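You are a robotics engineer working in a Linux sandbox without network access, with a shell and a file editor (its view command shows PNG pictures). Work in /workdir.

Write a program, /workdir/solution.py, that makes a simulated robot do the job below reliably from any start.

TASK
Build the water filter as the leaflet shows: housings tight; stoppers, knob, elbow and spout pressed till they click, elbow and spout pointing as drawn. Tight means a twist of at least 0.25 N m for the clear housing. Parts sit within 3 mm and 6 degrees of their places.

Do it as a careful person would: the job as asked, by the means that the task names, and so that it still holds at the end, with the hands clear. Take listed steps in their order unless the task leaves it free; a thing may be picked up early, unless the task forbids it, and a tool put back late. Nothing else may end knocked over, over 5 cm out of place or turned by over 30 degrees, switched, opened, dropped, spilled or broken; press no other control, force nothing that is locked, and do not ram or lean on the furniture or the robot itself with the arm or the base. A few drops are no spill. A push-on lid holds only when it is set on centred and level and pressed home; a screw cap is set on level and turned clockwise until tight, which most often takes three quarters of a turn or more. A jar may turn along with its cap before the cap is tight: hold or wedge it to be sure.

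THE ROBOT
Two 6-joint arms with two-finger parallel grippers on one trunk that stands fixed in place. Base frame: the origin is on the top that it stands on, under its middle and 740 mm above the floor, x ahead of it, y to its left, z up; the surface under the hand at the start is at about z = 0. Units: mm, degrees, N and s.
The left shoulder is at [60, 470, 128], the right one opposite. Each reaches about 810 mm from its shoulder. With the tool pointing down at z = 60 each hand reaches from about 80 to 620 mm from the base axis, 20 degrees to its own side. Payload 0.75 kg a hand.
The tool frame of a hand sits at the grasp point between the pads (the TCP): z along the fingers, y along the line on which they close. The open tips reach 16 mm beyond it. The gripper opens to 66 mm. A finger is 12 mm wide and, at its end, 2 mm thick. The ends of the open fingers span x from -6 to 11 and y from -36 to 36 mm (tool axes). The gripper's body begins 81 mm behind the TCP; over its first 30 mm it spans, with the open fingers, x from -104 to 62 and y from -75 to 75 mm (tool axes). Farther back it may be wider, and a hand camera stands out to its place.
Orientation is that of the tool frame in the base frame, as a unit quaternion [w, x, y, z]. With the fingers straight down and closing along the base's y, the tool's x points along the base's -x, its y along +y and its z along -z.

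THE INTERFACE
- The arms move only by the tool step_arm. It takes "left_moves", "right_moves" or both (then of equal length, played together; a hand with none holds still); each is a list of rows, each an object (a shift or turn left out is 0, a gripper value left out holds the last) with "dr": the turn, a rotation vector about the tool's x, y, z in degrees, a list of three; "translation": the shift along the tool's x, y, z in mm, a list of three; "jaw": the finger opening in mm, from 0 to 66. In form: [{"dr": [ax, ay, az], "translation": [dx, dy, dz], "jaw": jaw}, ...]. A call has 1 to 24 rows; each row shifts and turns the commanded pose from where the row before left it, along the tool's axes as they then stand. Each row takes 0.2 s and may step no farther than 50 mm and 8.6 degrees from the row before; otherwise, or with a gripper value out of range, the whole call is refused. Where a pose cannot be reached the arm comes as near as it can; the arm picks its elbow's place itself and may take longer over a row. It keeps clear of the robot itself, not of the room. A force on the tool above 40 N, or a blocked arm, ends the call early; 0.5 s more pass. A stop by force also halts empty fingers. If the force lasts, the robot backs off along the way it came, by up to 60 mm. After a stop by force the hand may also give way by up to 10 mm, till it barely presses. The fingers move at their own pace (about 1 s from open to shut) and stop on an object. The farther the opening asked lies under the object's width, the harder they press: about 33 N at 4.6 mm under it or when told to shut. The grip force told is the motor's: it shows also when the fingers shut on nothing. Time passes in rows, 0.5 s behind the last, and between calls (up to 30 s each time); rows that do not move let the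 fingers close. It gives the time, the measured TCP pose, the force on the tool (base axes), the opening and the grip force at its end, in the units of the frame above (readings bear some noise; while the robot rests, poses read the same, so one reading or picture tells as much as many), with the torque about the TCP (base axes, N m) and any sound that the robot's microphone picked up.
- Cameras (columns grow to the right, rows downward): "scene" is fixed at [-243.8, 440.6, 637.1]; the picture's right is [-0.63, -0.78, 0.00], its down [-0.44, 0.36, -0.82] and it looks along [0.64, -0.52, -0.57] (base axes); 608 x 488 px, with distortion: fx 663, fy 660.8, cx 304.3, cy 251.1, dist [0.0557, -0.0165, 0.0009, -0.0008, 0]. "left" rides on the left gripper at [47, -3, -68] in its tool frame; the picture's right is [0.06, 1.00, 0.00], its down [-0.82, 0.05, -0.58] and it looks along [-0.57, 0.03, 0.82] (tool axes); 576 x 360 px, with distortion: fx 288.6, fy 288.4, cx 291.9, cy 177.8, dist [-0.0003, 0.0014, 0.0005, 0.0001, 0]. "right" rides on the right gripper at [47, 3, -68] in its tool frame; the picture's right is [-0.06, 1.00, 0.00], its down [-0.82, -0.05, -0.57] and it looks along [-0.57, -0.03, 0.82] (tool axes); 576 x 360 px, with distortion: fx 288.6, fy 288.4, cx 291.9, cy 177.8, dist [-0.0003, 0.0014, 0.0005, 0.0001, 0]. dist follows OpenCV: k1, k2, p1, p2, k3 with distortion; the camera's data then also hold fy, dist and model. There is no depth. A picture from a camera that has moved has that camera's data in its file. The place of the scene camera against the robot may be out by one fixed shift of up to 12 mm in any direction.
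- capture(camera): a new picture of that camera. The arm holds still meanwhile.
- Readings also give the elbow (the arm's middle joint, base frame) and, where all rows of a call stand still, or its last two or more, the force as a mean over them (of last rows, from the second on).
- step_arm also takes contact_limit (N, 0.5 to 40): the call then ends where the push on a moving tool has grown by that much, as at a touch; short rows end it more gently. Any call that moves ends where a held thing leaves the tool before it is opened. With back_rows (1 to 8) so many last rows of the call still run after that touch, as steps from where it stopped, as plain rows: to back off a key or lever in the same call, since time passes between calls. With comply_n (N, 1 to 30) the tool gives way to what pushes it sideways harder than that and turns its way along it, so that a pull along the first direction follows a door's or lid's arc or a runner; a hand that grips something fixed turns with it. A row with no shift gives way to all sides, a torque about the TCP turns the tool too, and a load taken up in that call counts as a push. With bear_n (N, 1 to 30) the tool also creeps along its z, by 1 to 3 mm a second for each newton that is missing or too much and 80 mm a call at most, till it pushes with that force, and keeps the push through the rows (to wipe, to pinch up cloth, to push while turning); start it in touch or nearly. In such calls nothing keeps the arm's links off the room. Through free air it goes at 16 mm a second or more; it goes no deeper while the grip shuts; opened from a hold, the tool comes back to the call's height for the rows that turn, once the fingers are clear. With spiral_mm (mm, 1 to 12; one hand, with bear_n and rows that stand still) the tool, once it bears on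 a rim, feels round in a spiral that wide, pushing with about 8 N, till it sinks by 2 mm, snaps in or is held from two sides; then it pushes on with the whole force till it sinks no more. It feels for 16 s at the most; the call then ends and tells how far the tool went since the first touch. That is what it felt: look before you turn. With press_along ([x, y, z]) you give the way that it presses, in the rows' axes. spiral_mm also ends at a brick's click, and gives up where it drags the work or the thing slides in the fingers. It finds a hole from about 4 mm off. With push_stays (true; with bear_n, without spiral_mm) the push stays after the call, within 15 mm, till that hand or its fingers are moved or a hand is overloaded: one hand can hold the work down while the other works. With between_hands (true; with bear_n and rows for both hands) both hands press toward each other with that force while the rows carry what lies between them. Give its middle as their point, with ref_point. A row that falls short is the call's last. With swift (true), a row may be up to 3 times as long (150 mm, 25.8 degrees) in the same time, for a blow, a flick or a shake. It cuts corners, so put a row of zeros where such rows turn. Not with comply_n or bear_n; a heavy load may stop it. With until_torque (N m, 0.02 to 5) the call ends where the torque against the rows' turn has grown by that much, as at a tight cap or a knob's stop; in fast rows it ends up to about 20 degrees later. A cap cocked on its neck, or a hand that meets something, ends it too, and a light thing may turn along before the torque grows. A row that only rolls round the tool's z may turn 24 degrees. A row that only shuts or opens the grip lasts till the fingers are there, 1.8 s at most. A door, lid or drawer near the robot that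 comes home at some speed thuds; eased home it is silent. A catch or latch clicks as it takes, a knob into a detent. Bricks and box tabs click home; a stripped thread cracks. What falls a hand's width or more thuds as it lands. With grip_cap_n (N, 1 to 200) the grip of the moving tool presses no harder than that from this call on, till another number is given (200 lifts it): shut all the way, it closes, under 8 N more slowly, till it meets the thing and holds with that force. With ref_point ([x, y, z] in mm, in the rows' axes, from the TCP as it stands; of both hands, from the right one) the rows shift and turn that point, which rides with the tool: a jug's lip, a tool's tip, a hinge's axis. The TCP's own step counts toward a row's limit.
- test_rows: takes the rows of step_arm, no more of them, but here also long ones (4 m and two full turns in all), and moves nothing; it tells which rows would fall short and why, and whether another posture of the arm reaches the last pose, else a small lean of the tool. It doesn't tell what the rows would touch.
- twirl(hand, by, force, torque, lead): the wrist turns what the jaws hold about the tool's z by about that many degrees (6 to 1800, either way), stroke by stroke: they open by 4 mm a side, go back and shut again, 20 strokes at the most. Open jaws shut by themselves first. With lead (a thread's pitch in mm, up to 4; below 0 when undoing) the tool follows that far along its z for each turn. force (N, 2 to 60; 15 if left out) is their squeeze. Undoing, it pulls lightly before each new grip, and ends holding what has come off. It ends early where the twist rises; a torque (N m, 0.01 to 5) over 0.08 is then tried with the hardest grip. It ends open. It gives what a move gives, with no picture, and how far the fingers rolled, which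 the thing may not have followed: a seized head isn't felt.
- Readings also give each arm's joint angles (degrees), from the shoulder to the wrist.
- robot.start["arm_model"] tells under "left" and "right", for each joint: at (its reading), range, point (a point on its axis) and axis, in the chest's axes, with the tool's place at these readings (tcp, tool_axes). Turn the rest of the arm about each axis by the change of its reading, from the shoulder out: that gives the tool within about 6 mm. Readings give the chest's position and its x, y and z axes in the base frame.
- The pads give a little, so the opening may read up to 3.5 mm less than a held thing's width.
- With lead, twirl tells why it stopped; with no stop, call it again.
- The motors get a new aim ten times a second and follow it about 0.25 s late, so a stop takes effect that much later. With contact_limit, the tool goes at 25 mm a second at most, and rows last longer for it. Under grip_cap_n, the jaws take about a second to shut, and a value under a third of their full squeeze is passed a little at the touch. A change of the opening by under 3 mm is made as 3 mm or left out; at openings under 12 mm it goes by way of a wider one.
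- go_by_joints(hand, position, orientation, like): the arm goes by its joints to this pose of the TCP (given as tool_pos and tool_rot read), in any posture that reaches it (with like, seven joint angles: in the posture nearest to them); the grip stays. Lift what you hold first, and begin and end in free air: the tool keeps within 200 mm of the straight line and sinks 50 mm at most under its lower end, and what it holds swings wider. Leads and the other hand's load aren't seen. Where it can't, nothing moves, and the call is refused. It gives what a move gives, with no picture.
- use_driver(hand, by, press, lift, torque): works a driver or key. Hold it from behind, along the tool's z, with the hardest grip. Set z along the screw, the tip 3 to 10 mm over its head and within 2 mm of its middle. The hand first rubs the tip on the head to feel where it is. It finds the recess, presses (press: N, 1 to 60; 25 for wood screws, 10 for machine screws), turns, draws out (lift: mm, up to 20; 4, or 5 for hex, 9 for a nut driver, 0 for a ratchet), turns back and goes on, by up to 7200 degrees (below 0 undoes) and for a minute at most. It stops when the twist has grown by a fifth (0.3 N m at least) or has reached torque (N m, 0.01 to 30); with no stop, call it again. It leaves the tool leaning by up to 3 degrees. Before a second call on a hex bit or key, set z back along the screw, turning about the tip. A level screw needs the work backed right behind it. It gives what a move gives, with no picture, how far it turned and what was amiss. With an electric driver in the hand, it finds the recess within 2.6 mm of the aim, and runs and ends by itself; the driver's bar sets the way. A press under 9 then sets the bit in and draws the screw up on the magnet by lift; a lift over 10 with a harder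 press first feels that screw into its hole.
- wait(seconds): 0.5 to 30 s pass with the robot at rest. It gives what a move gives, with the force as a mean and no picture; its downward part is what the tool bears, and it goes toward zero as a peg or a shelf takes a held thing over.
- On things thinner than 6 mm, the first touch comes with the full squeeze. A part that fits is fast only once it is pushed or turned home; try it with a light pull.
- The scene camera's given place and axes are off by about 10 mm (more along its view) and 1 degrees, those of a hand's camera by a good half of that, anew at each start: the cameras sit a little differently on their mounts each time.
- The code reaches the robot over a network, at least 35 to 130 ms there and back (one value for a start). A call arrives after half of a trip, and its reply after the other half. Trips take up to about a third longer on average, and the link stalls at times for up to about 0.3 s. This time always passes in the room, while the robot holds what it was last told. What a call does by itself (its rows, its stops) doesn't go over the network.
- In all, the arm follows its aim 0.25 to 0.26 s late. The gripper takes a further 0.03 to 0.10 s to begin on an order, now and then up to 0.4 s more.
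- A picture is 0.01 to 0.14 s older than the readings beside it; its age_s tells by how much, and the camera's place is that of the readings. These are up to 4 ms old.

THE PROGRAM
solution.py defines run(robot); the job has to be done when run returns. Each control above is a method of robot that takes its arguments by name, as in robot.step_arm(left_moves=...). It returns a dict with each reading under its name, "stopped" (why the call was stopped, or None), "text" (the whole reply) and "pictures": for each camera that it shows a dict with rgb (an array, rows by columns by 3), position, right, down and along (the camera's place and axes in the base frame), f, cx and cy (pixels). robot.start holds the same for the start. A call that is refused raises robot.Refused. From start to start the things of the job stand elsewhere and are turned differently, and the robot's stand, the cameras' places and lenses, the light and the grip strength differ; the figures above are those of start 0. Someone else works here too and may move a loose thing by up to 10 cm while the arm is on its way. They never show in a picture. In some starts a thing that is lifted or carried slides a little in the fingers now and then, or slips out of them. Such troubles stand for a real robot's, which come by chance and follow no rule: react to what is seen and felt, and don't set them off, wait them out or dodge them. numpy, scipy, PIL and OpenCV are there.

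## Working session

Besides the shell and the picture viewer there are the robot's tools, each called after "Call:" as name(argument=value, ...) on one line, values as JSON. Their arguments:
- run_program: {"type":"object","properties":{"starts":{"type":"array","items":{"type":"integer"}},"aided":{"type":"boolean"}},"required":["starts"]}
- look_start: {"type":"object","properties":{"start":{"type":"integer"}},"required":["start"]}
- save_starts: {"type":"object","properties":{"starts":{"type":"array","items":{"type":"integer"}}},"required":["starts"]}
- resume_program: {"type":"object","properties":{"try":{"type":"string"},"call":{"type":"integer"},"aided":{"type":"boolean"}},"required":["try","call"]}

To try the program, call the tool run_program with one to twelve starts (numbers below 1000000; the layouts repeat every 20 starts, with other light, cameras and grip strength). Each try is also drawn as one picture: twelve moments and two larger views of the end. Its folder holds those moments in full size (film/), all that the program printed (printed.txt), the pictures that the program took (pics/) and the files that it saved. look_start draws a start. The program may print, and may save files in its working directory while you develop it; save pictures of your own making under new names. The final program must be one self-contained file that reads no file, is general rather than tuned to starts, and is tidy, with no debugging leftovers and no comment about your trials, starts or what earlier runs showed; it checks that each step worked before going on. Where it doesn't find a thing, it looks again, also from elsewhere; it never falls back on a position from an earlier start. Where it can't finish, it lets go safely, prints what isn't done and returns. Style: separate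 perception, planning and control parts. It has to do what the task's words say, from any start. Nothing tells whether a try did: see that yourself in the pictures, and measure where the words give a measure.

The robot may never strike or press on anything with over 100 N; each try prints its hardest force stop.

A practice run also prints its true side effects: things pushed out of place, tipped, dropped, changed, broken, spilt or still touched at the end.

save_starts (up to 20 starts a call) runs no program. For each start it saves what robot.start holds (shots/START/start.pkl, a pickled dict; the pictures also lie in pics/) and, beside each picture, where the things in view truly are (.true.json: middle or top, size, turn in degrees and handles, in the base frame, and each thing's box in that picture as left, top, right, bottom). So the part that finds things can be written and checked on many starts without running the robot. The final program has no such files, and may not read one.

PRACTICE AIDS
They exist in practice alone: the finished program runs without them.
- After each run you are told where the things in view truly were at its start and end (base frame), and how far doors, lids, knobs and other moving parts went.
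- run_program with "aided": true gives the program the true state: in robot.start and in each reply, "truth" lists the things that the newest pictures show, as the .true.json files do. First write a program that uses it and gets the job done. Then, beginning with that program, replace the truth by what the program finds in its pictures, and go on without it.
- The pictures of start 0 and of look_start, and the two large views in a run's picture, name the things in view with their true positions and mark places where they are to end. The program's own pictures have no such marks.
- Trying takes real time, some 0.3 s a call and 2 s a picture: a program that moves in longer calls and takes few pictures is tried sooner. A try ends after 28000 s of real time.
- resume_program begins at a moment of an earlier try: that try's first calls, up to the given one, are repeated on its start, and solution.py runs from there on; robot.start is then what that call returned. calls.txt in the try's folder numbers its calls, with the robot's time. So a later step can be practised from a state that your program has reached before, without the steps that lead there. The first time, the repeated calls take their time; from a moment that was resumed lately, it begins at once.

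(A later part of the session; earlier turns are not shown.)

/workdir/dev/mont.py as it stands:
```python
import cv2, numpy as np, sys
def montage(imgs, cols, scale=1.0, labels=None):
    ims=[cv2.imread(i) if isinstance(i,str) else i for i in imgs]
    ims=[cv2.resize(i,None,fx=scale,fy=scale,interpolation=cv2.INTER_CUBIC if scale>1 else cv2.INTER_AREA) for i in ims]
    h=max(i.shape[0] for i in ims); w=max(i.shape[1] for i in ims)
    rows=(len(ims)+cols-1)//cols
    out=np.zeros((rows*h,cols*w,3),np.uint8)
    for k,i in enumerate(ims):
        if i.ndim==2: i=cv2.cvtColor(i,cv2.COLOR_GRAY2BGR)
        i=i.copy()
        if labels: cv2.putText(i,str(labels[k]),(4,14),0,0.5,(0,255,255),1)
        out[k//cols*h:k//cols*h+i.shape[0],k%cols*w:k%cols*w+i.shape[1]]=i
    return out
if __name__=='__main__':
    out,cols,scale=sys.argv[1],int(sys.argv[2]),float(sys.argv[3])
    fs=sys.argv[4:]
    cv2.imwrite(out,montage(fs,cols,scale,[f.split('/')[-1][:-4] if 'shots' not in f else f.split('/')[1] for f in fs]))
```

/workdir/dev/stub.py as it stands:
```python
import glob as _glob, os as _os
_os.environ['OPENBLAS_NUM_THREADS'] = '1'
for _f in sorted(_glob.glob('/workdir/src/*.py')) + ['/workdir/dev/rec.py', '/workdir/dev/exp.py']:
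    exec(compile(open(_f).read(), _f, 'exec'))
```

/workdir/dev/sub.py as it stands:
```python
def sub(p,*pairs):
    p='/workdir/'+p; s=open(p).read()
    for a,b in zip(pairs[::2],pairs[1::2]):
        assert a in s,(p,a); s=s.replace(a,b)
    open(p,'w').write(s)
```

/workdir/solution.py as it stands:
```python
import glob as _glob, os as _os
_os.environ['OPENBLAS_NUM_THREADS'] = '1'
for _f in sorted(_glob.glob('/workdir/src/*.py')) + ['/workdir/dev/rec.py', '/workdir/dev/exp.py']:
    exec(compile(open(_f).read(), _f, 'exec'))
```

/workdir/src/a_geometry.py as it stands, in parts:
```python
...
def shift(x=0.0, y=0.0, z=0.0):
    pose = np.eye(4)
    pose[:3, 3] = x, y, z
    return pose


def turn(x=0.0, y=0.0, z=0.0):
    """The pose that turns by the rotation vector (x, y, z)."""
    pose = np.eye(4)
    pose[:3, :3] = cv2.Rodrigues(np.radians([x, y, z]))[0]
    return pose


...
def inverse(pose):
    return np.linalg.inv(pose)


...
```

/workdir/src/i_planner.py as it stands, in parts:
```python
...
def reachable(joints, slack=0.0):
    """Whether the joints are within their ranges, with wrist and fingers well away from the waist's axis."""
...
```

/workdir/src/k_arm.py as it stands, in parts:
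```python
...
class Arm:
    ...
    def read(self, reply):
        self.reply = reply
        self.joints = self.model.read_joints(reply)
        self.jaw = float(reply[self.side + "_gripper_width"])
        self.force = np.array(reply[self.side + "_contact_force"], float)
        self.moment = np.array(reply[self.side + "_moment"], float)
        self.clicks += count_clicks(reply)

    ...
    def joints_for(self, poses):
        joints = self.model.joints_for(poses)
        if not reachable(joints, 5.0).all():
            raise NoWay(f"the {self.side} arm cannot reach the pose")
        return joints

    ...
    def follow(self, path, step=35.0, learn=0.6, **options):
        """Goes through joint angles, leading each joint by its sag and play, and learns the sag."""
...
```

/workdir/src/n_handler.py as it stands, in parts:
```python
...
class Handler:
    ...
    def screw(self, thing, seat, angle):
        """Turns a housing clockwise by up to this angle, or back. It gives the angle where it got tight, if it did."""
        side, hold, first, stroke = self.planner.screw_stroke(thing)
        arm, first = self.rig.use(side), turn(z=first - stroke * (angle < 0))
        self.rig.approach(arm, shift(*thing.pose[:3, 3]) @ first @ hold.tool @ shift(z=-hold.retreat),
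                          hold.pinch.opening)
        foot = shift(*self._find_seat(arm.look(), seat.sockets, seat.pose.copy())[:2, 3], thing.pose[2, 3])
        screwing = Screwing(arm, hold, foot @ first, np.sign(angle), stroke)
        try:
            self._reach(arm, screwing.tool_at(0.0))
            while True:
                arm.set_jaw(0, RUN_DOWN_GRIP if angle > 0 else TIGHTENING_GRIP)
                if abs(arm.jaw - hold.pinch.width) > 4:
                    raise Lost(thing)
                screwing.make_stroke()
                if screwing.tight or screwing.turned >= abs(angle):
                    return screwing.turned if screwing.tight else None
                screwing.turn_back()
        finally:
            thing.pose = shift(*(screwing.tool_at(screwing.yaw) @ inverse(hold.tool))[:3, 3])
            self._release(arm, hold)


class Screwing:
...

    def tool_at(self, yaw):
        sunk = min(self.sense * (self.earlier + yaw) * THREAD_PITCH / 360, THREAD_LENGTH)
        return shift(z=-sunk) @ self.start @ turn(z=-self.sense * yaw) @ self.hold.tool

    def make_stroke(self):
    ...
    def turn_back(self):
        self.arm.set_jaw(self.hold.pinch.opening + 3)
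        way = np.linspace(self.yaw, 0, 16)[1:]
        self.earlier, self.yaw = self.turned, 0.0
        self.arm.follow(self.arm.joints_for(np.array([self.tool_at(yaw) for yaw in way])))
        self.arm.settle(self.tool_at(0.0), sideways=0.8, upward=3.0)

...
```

```bash
cd /workdir && cat > /tmp/e.py <<'E'
exec(open('/workdir/dev/sub.py').read())
sub('src/n_handler.py','''        way = np.linspace(self.yaw, 0, 16)[1:]
        self.earlier, self.yaw = self.turned, 0.0
        self.arm.follow(self.arm.joints_for(np.array([self.tool_at(yaw) for yaw in way])))
''','''        poses = [self.pose_at(self.yaw) @ turn(z=self.sense * back) for back in np.linspace(0, self.yaw, 16)[1:]]
        self.arm.follow(self.arm.joints_for(poses @ self.hold.tool))
        self.earlier, self.yaw = self.turned, 0.0
''','''    def tool_at(self, yaw):
        sunk = min(self.sense * (self.earlier + yaw) * THREAD_PITCH / 360, THREAD_LENGTH)
        return shift(z=-sunk) @ self.start @ turn(z=-self.sense * yaw) @ self.hold.tool
''','''    def pose_at(self, yaw):
        sunk = min(self.sense * (self.earlier + yaw) * THREAD_PITCH / 360, THREAD_LENGTH)
        return shift(z=-sunk) @ self.start @ turn(z=-self.sense * yaw)

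    def tool_at(self, yaw):
        return self.pose_at(yaw) @ self.hold.tool
''','thing.pose = shift(*(screwing.tool_at(screwing.yaw) @ inverse(hold.tool))[:3, 3])','thing.pose = screwing.pose_at(screwing.yaw)')
E
python /tmp/e.py; python -c "exec(open('/workdir/dev/env.py').read()); print(reachable(PARKED), ([np.eye(4)]*3 @ np.eye(4)).shape)"; cmp solution.py dev/stub.py; free -m | head -2
```

```text
True (3, 4, 4)
               total        used        free      shared  buff/cache   available
Mem:            3984         375        3369          13         467        3609
```

Call:
run_program(starts=[22,24,27,30,32,34,35,38], aided=true)

```text
start 22: the program ran to its end; ended at 1299 s after 825 calls; force stops 0; side effects: none; picture: runs/032_start22/film.png
truly, at the start (base frame, mm): filter base middle [378.0, -105.0, 33.0], turned 3.0 degrees; seal ring middle [303.0, 331.0, 14.0], turned -87.0 degrees; sediment cartridge middle [488.0, 172.0, 49.0], turned -87.0 degrees; seal ring middle [307.0, 247.0, 14.0], turned -87.0 degrees; carbon cartridge middle [480.0, 340.0, 49.0], turned -87.0 degrees; seal ring middle [311.0, 163.0, 14.0], turned -87.0 degrees; ceramic cartridge middle [484.0, 256.0, 49.0], turned -87.0 degrees; drip catcher middle [309.0, -410.0, 14.0], turned -17.0 degrees; green stopper middle [400.0, 336.0, 13.0], turned -87.0 degrees; clear housing middle [496.0, -316.0, 72.0], turned -90.0 degrees; green stopper middle [320.0, 98.0, 12.0], turned -175.0 degrees; clear housing middle [496.0, -400.0, 72.0], turned -90.0 degrees; green stopper middle [428.0, 227.0, 13.0], turned -122.0 degrees; clear housing middle [496.0, -484.0, 72.0], turned -90.0 degrees; inlet elbow middle [423.0, -283.0, 14.0], turned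 -17.0 degrees; valve knob middle [313.0, -325.0, 13.0], turned -90.0 degrees
truly, at the end (base frame, mm): filter base middle [377.0, -106.0, 33.0], turned 1.0 degrees; seal ring middle [375.0, -73.0, 35.0], turned 80.0 degrees; sediment cartridge middle [281.0, -75.0, 94.0], turned -161.0 degrees; seal ring middle [281.0, -74.0, 34.0], turned 49.0 degrees; carbon cartridge middle [375.0, -73.0, 94.0], turned -146.0 degrees; seal ring middle [472.0, -70.0, 35.0], turned -71.0 degrees; ceramic cartridge middle [471.0, -71.0, 94.0], turned 124.0 degrees; drip catcher middle [408.0, -151.0, 42.0], turned -179.0 degrees; green stopper middle [375.0, -73.0, 140.0], turned 64.0 degrees; clear housing middle [376.0, -72.0, 105.0], turned -138.0 degrees; green stopper middle [471.0, -71.0, 140.0], turned -144.0 degrees; clear housing middle [471.0, -70.0, 105.0], turned -169.0 degrees; clear housing middle [281.0, -75.0, 105.0], turned 161.0 degrees; inlet elbow middle [251.0, -153.0, 52.0], turned 1.0 degrees; valve knob middle [326.0, -152.0, 46.0], turned -106.0 degrees; spout middle [454.0, -149.0, 110.0], turned 1.0 degrees

start 24: the program ran to its end; ended at 1390 s after 841 calls; force stops 0; side effects: none; picture: runs/032_start24/film.png
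truly, at the start (base frame, mm): filter base middle [280.0, -127.0, 33.0], turned -116.0 degrees; seal ring middle [266.0, 274.0, 14.0], turned -90.0 degrees; sediment cartridge middle [443.0, 106.0, 49.0], turned -90.0 degrees; seal ring middle [266.0, 190.0, 14.0], turned -90.0 degrees; carbon cartridge middle [443.0, 274.0, 49.0], turned -90.0 degrees; seal ring middle [266.0, 106.0, 14.0], turned -90.0 degrees; ceramic cartridge middle [443.0, 190.0, 49.0], turned -90.0 degrees; drip catcher middle [287.0, -487.0, 14.0], turned -26.0 degrees; green stopper middle [363.0, 274.0, 13.0], turned -90.0 degrees; clear housing middle [446.0, -366.0, 72.0], turned -90.0 degrees; green stopper middle [322.0, 82.0, 13.0], turned 47.0 degrees; clear housing middle [446.0, -450.0, 72.0], turned -90.0 degrees; green stopper middle [387.0, 205.0, 13.0], turned 63.0 degrees; clear housing middle [446.0, -534.0, 72.0], turned -90.0 degrees; inlet elbow middle [369.0, -401.0, 12.0], turned -49.0 degrees; valve knob middle [294.0, -397.0, 13.0], turned 153.0 degrees
truly, at the end (base frame, mm): filter base middle [280.0, -127.0, 33.0], turned -116.0 degrees; seal ring middle [269.0, -226.0, 35.0], turned 151.0 degrees; sediment cartridge middle [352.0, -56.0, 94.0], turned -145.0 degrees; carbon cartridge middle [310.0, -142.0, 94.0], turned -131.0 degrees; seal ring middle [311.0, -142.0, 35.0], turned 108.0 degrees; ceramic cartridge middle [269.0, -228.0, 94.0], turned 154.0 degrees; drip catcher middle [226.0, -134.0, 42.0], turned 64.0 degrees; clear housing middle [310.0, -142.0, 105.0], turned 49.0 degrees; clear housing middle [269.0, -228.0, 105.0], turned 174.0 degrees; green stopper middle [269.0, -228.0, 140.0], turned 83.0 degrees; clear housing middle [352.0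, -57.0, 105.0], turned -140.0 degrees; inlet elbow middle [295.0, 6.0, 52.0], turned -117.0 degrees; valve knob middle [263.0, -61.0, 46.0], turned -158.0 degrees; spout middle [205.0, -176.0, 110.0], turned -113.0 degrees; parts tray middle [346.0, -450.0, 12.0], turned -90.0 degrees; red towel middle [448.0, 541.0, 23.0], its own corners [[488.0, 570.0, 6.0], [494.0, 658.0, 15.0], [461.0, 527.0, 56.0], [370.0, 423.0, 1.0]], 20% lying open

start 27: the program ran to its end; ended at 1452 s after 916 calls; force stops 1, the hardest at 40 N; side effects: none; picture: runs/032_start27/film.png
truly, at the start (base frame, mm): filter base middle [285.0, -87.0, 33.0], turned -148.0 degrees; seal ring middle [263.0, 328.0, 14.0], turned -91.0 degrees; sediment cartridge middle [436.0, 156.0, 49.0], turned -91.0 degrees; seal ring middle [261.0, 244.0, 14.0], turned -91.0 degrees; carbon cartridge middle [440.0, 323.0, 49.0], turned -91.0 degrees; seal ring middle [259.0, 160.0, 14.0], turned -91.0 degrees; ceramic cartridge middle [438.0, 240.0, 49.0], turned -91.0 degrees; drip catcher middle [273.0, -395.0, 14.0], turned 72.0 degrees; green stopper middle [360.0, 325.0, 13.0], turned -91.0 degrees; clear housing middle [446.0, -316.0, 72.0], turned -90.0 degrees; green stopper middle [341.0, 259.0, 13.0], turned 47.0 degrees; clear housing middle [446.0, -400.0, 72.0], turned -90.0 degrees; green stopper middle [327.0, 122.0, 13.0], turned 83.0 degrees; clear housing middle [446.0, -484.0, 72.0], turned -90.0 degrees; inlet elbow middle [349.0, -310.0, 12.0], turned 99.0 degrees; valve knob middle [263.0, -325.0, 13.0], turned -90.0 degrees
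truly, at the end (base frame, mm): filter base middle [285.0, -89.0, 33.0], turned -148.0 degrees; seal ring middle [223.0, -167.0, 35.0], turned 76.0 degrees; sediment cartridge middle [383.0, -66.0, 94.0], turned -148.0 degrees; seal ring middle [382.0, -66.0, 35.0], turned 59.0 degrees; carbon cartridge middle [303.0, -117.0, 94.0], turned -148.0 degrees; seal ring middle [304.0, -118.0, 35.0], turned 32.0 degrees; ceramic cartridge middle [223.0, -168.0, 94.0], turned -133.0 degrees; drip catcher middle [236.0, -67.0, 42.0], turned 32.0 degrees; clear housing middle [303.0, -117.0, 105.0], turned -77.0 degrees; clear housing middle [223.0, -168.0, 105.0], turned 180.0 degrees; clear housing middle [383.0, -66.0, 105.0], turned -166.0 degrees; inlet elbow middle [368.0, 16.0, 52.0], turned -147.0 degrees; valve knob middle [305.0, -24.0, 46.0], turned 17.0 degrees; spout middle [197.0, -93.0, 110.0], turned -148.0 degrees; parts tray middle [345.0, -400.0, 12.0], turned -90.0 degrees; red towel middle [449.0, 590.0, 23.0], its own corners [[488.0, 620.0, 6.0], [494.0, 707.0, 15.0], [461.0, 577.0, 56.0], [371.0, 473.0, 1.0]], 20% lying open

start 30: the program ran to its end; ended at 4747 s after 2805 calls; force stops 0; side effects: none; picture: runs/032_start30/film.png
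truly, at the start (base frame, mm): filter base middle [345.0, -45.0, 33.0], turned 150.0 degrees; seal ring middle [301.0, 395.0, 14.0], turned -88.0 degrees; sediment cartridge middle [484.0, 233.0, 49.0], turned -88.0 degrees; seal ring middle [304.0, 311.0, 14.0], turned -88.0 degrees; carbon cartridge middle [478.0, 401.0, 49.0], turned -88.0 degrees; seal ring middle [307.0, 228.0, 14.0], turned -88.0 degrees; ceramic cartridge middle [481.0, 317.0, 49.0], turned -88.0 degrees; drip catcher middle [329.0, -247.0, 14.0], turned -2.0 degrees; green stopper middle [398.0, 399.0, 13.0], turned -88.0 degrees; clear housing middle [496.0, -266.0, 72.0], turned -90.0 degrees; green stopper middle [373.0, 269.0, 13.0], turned 8.0 degrees; clear housing middle [496.0, -350.0, 72.0], turned -90.0 degrees; green stopper middle [416.0, 266.0, 13.0], turned -22.0 degrees; clear housing middle [496.0, -434.0, 72.0], turned -90.0 degrees; valve knob middle [368.0, -386.0, 13.0], turned 167.0 degrees; spout middle [410.0, -394.0, 80.0], turned -90.0 degrees
truly, at the end (base frame, mm): filter base middle [342.0, -49.0, 33.0], turned 151.0 degrees; seal ring middle [243.0, -32.0, 40.0], turned -103.0 degrees; sediment cartridge middle [409.0, -124.0, 94.0], turned 136.0 degrees; seal ring middle [242.0, -32.0, 35.0], turned 43.0 degrees; carbon cartridge middle [325.0, -78.0, 94.0], turned -133.0 degrees; seal ring middle [276.0, -28.0, 58.0], turned -88.0 degrees; ceramic cartridge middle [243.0, -32.0, 94.0], turned -121.0 degrees; drip catcher middle [329.0, -247.0, 14.0], turned -2.0 degrees; clear housing middle [242.0, -33.0, 114.0], turned -171.0 degrees; clear housing middle [409.0, -124.0, 105.0], turned -82.0 degrees; clear housing middle [326.0, -79.0, 105.0], turned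 -168.0 degrees; inlet elbow middle [434.0, -281.0, 12.0], turned 6.0 degrees; valve knob middle [368.0, -386.0, 13.0], turned 167.0 degrees; spout middle [410.0, -394.0, 80.0], turned -90.0 degrees; parts tray middle [398.0, -350.0, 12.0], turned -90.0 degrees; parts tray middle [386.0, 314.0, 6.0], turned -88.0 degrees
Stopped: the housing does not run down its thread. Not mounted: housing, drip catcher, knob, elbow, spout.

start 32: the program ran to its end; ended at 1604 s after 853 calls; force stops 0; side effects: none; picture: runs/032_start32/film.png
truly, at the start (base frame, mm): filter base middle [294.0, -51.0, 33.0], turned 171.0 degrees; seal ring middle [261.0, 313.0, 14.0], turned -89.0 degrees; sediment cartridge middle [441.0, 149.0, 49.0], turned -89.0 degrees; seal ring middle [263.0, 229.0, 14.0], turned -89.0 degrees; carbon cartridge middle [438.0, 317.0, 49.0], turned -89.0 degrees; seal ring middle [265.0, 145.0, 14.0], turned -89.0 degrees; ceramic cartridge middle [440.0, 233.0, 49.0], turned -89.0 degrees; drip catcher middle [294.0, -450.0, 14.0], turned 178.0 degrees; green stopper middle [358.0, 315.0, 13.0], turned -89.0 degrees; clear housing middle [446.0, -316.0, 72.0], turned -90.0 degrees; green stopper middle [321.0, 130.0, 13.0], turned -132.0 degrees; clear housing middle [446.0, -400.0, 72.0], turned -90.0 degrees; green stopper middle [388.0, 112.0, 13.0], turned -64.0 degrees; clear housing middle [446.0, -484.0, 72.0], turned -90.0 degrees; inlet elbow middle [366.0, -329.0, 12.0], turned 77.0 degrees; valve knob middle [255.0, -384.0, 13.0], turned 126.0 degrees
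truly, at the end (base frame, mm): filter base middle [294.0, -51.0, 33.0], turned 171.0 degrees; seal ring middle [194.0, -69.0, 35.0], turned 69.0 degrees; sediment cartridge middle [382.0, -100.0, 94.0], turned 173.0 degrees; seal ring middle [289.0, -85.0, 35.0], turned 66.0 degrees; carbon cartridge middle [289.0, -85.0, 94.0], turned -142.0 degrees; seal ring middle [383.0, -100.0, 35.0], turned -112.0 degrees; ceramic cartridge middle [195.0, -70.0, 94.0], turned -143.0 degrees; drip catcher middle [271.0, -3.0, 42.0], turned 171.0 degrees; green stopper middle [289.0, -85.0, 140.0], turned 111.0 degrees; clear housing middle [382.0, -100.0, 105.0], turned 78.0 degrees; clear housing middle [289.0, -85.0, 105.0], turned 32.0 degrees; green stopper middle [195.0, -70.0, 140.0], turned -176.0 degrees; clear housing middle [195.0, -70.0, 105.0], turned 122.0 degrees; inlet elbow middle [426.0, -28.0, 52.0], turned 170.0 degrees; spout middle [226.0, 5.0, 110.0], turned 172.0 degrees; parts tray middle [347.0, -399.0, 12.0], turned -90.0 degrees

start 34: the program ran to its end; ended at 1362 s after 821 calls; force stops 0; side effects: none; picture: runs/032_start34/film.png
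truly, at the start (base frame, mm): filter base middle [344.0, -196.0, 33.0], turned 90.0 degrees; seal ring middle [316.0, 224.0, 14.0], turned -90.0 degrees; sediment cartridge middle [493.0, 56.0, 49.0], turned -90.0 degrees; seal ring middle [316.0, 140.0, 14.0], turned -90.0 degrees; carbon cartridge middle [493.0, 224.0, 49.0], turned -90.0 degrees; seal ring middle [316.0, 56.0, 14.0], turned -90.0 degrees; ceramic cartridge middle [493.0, 140.0, 49.0], turned -90.0 degrees; drip catcher middle [330.0, -562.0, 14.0], turned 127.0 degrees; green stopper middle [413.0, 224.0, 13.0], turned -90.0 degrees; clear housing middle [496.0, -416.0, 72.0], turned -90.0 degrees; green stopper middle [379.0, 95.0, 13.0], turned 102.0 degrees; clear housing middle [496.0, -500.0, 72.0], turned -90.0 degrees; green stopper middle [446.0, 101.0, 13.0], turned -100.0 degrees; clear housing middle [496.0, -584.0, 72.0], turned -90.0 degrees; inlet elbow middle [301.0, -400.0, 12.0], turned 70.0 degrees; valve knob middle [336.0, -456.0, 13.0], turned -84.0 degrees
truly, at the end (base frame, mm): filter base middle [344.0, -195.0, 33.0], turned 91.0 degrees; seal ring middle [308.0, -101.0, 35.0], turned 78.0 degrees; sediment cartridge middle [311.0, -290.0, 94.0], turned 76.0 degrees; seal ring middle [311.0, -195.0, 35.0], turned 103.0 degrees; carbon cartridge middle [309.0, -196.0, 94.0], turned -74.0 degrees; seal ring middle [310.0, -291.0, 35.0], turned 106.0 degrees; ceramic cartridge middle [309.0, -100.0, 94.0], turned -104.0 degrees; drip catcher middle [387.0, -164.0, 42.0], turned 91.0 degrees; clear housing middle [311.0, -290.0, 105.0], turned 58.0 degrees; clear housing middle [310.0, -195.0, 105.0], turned 72.0 degrees; clear housing middle [308.0, -100.0, 105.0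], turned -123.0 degrees; inlet elbow middle [390.0, -321.0, 52.0], turned 92.0 degrees; valve knob middle [389.0, -246.0, 46.0], turned 157.0 degrees; spout middle [388.0, -118.0, 110.0], turned 93.0 degrees; parts tray middle [396.0, -500.0, 12.0], turned -90.0 degrees; red towel middle [499.0, 490.0, 23.0], its own corners [[538.0, 520.0, 6.0], [544.0, 607.0, 15.0], [511.0, 477.0, 56.0], [421.0, 373.0, 1.0]], 20% lying open

start 35: the program ran to its end; ended at 1204 s after 746 calls; force stops 0; side effects: none; picture: runs/032_start35/film.png
truly, at the start (base frame, mm): filter base middle [288.0, -87.0, 33.0], turned -176.0 degrees; seal ring middle [266.0, 324.0, 14.0], turned -90.0 degrees; sediment cartridge middle [443.0, 156.0, 49.0], turned -90.0 degrees; seal ring middle [266.0, 240.0, 14.0], turned -90.0 degrees; carbon cartridge middle [443.0, 324.0, 49.0], turned -90.0 degrees; seal ring middle [266.0, 156.0, 14.0], turned -90.0 degrees; ceramic cartridge middle [443.0, 240.0, 49.0], turned -90.0 degrees; drip catcher middle [257.0, -443.0, 14.0], turned -87.0 degrees; green stopper middle [363.0, 324.0, 13.0], turned -90.0 degrees; clear housing middle [433.0, -309.0, 72.0], turned -87.0 degrees; green stopper middle [361.0, 190.0, 13.0], turned -138.0 degrees; clear housing middle [438.0, -393.0, 72.0], turned -87.0 degrees; green stopper middle [349.0, 119.0, 13.0], turned -105.0 degrees; clear housing middle [442.0, -477.0, 72.0], turned -87.0 degrees; inlet elbow middle [301.0, -313.0, 12.0], turned 126.0 degrees; valve knob middle [372.0, -288.0, 13.0], turned 148.0 degrees
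truly, at the end (base frame, mm): filter base middle [288.0, -89.0, 33.0], turned -177.0 degrees; seal ring middle [289.0, -123.0, 35.0], turned 64.0 degrees; sediment cartridge middle [384.0, -117.0, 94.0], turned 168.0 degrees; seal ring middle [385.0, -117.0, 35.0], turned -163.0 degrees; carbon cartridge middle [289.0, -122.0, 94.0], turned -147.0 degrees; seal ring middle [196.0, -129.0, 35.0], turned -116.0 degrees; ceramic cartridge middle [195.0, -129.0, 94.0], turned -132.0 degrees; drip catcher middle [254.0, -47.0, 42.0], turned 3.0 degrees; green stopper middle [289.0, -122.0, 140.0], turned 48.0 degrees; clear housing middle [384.0, -117.0, 105.0], turned 77.0 degrees; green stopper middle [195.0, -129.0, 140.0], turned -1.0 degrees; clear housing middle [290.0, -123.0, 105.0], turned 122.0 degrees; clear housing middle [195.0, -128.0, 105.0], turned 2.0 degrees; inlet elbow middle [412.0, -38.0, 52.0], turned -177.0 degrees; valve knob middle [337.0, -42.0, 46.0], turned 166.0 degrees; spout middle [209.0, -49.0, 110.0], turned -176.0 degrees

start 38: the program ran to its end; ended at 1514 s after 895 calls; force stops 0; side effects: none; picture: runs/032_start38/film.png
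truly, at the start (base frame, mm): filter base middle [368.0, -138.0, 33.0], turned -78.0 degrees; seal ring middle [254.0, 310.0, 14.0], turned -89.0 degrees; sediment cartridge middle [433.0, 145.0, 49.0], turned -89.0 degrees; seal ring middle [255.0, 226.0, 14.0], turned -89.0 degrees; carbon cartridge middle [431.0, 313.0, 49.0], turned -89.0 degrees; seal ring middle [256.0, 142.0, 14.0], turned -89.0 degrees; ceramic cartridge middle [432.0, 229.0, 49.0], turned -89.0 degrees; drip catcher middle [263.0, -490.0, 14.0], turned -90.0 degrees; green stopper middle [351.0, 312.0, 13.0], turned -89.0 degrees; clear housing middle [446.0, -366.0, 72.0], turned -90.0 degrees; green stopper middle [376.0, 217.0, 13.0], turned -94.0 degrees; clear housing middle [446.0, -450.0, 72.0], turned -90.0 degrees; green stopper middle [342.0, 83.0, 9.0], turned 79.0 degrees; clear housing middle [446.0, -534.0, 72.0], turned -90.0 degrees; inlet elbow middle [315.0, -507.0, 12.0], turned -64.0 degrees; valve knob middle [296.0, -379.0, 13.0], turned -81.0 degrees
truly, at the end (base frame, mm): filter base middle [369.0, -138.0, 33.0], turned -77.0 degrees; seal ring middle [423.0, -223.0, 34.0], turned -108.0 degrees; sediment cartridge middle [381.0, -37.0, 94.0], turned -151.0 degrees; seal ring middle [382.0, -37.0, 34.0], turned 28.0 degrees; carbon cartridge middle [402.0, -130.0, 94.0], turned -18.0 degrees; seal ring middle [402.0, -131.0, 35.0], turned -106.0 degrees; ceramic cartridge middle [423.0, -223.0, 94.0], turned 127.0 degrees; drip catcher middle [332.0, -177.0, 42.0], turned 103.0 degrees; green stopper middle [423.0, -223.0, 140.0], turned -139.0 degrees; clear housing middle [423.0, -223.0, 105.0], turned 67.0 degrees; clear housing middle [402.0, -130.0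, 105.0], turned -157.0 degrees; clear housing middle [382.0, -38.0, 105.0], turned -168.0 degrees; inlet elbow middle [299.0, -24.0, 52.0], turned -77.0 degrees; valve knob middle [315.0, -97.0, 46.0], turned 141.0 degrees; spout middle [342.0, -222.0, 110.0], turned -77.0 degrees; parts tray middle [345.0, -449.0, 12.0], turned -90.0 degrees
```

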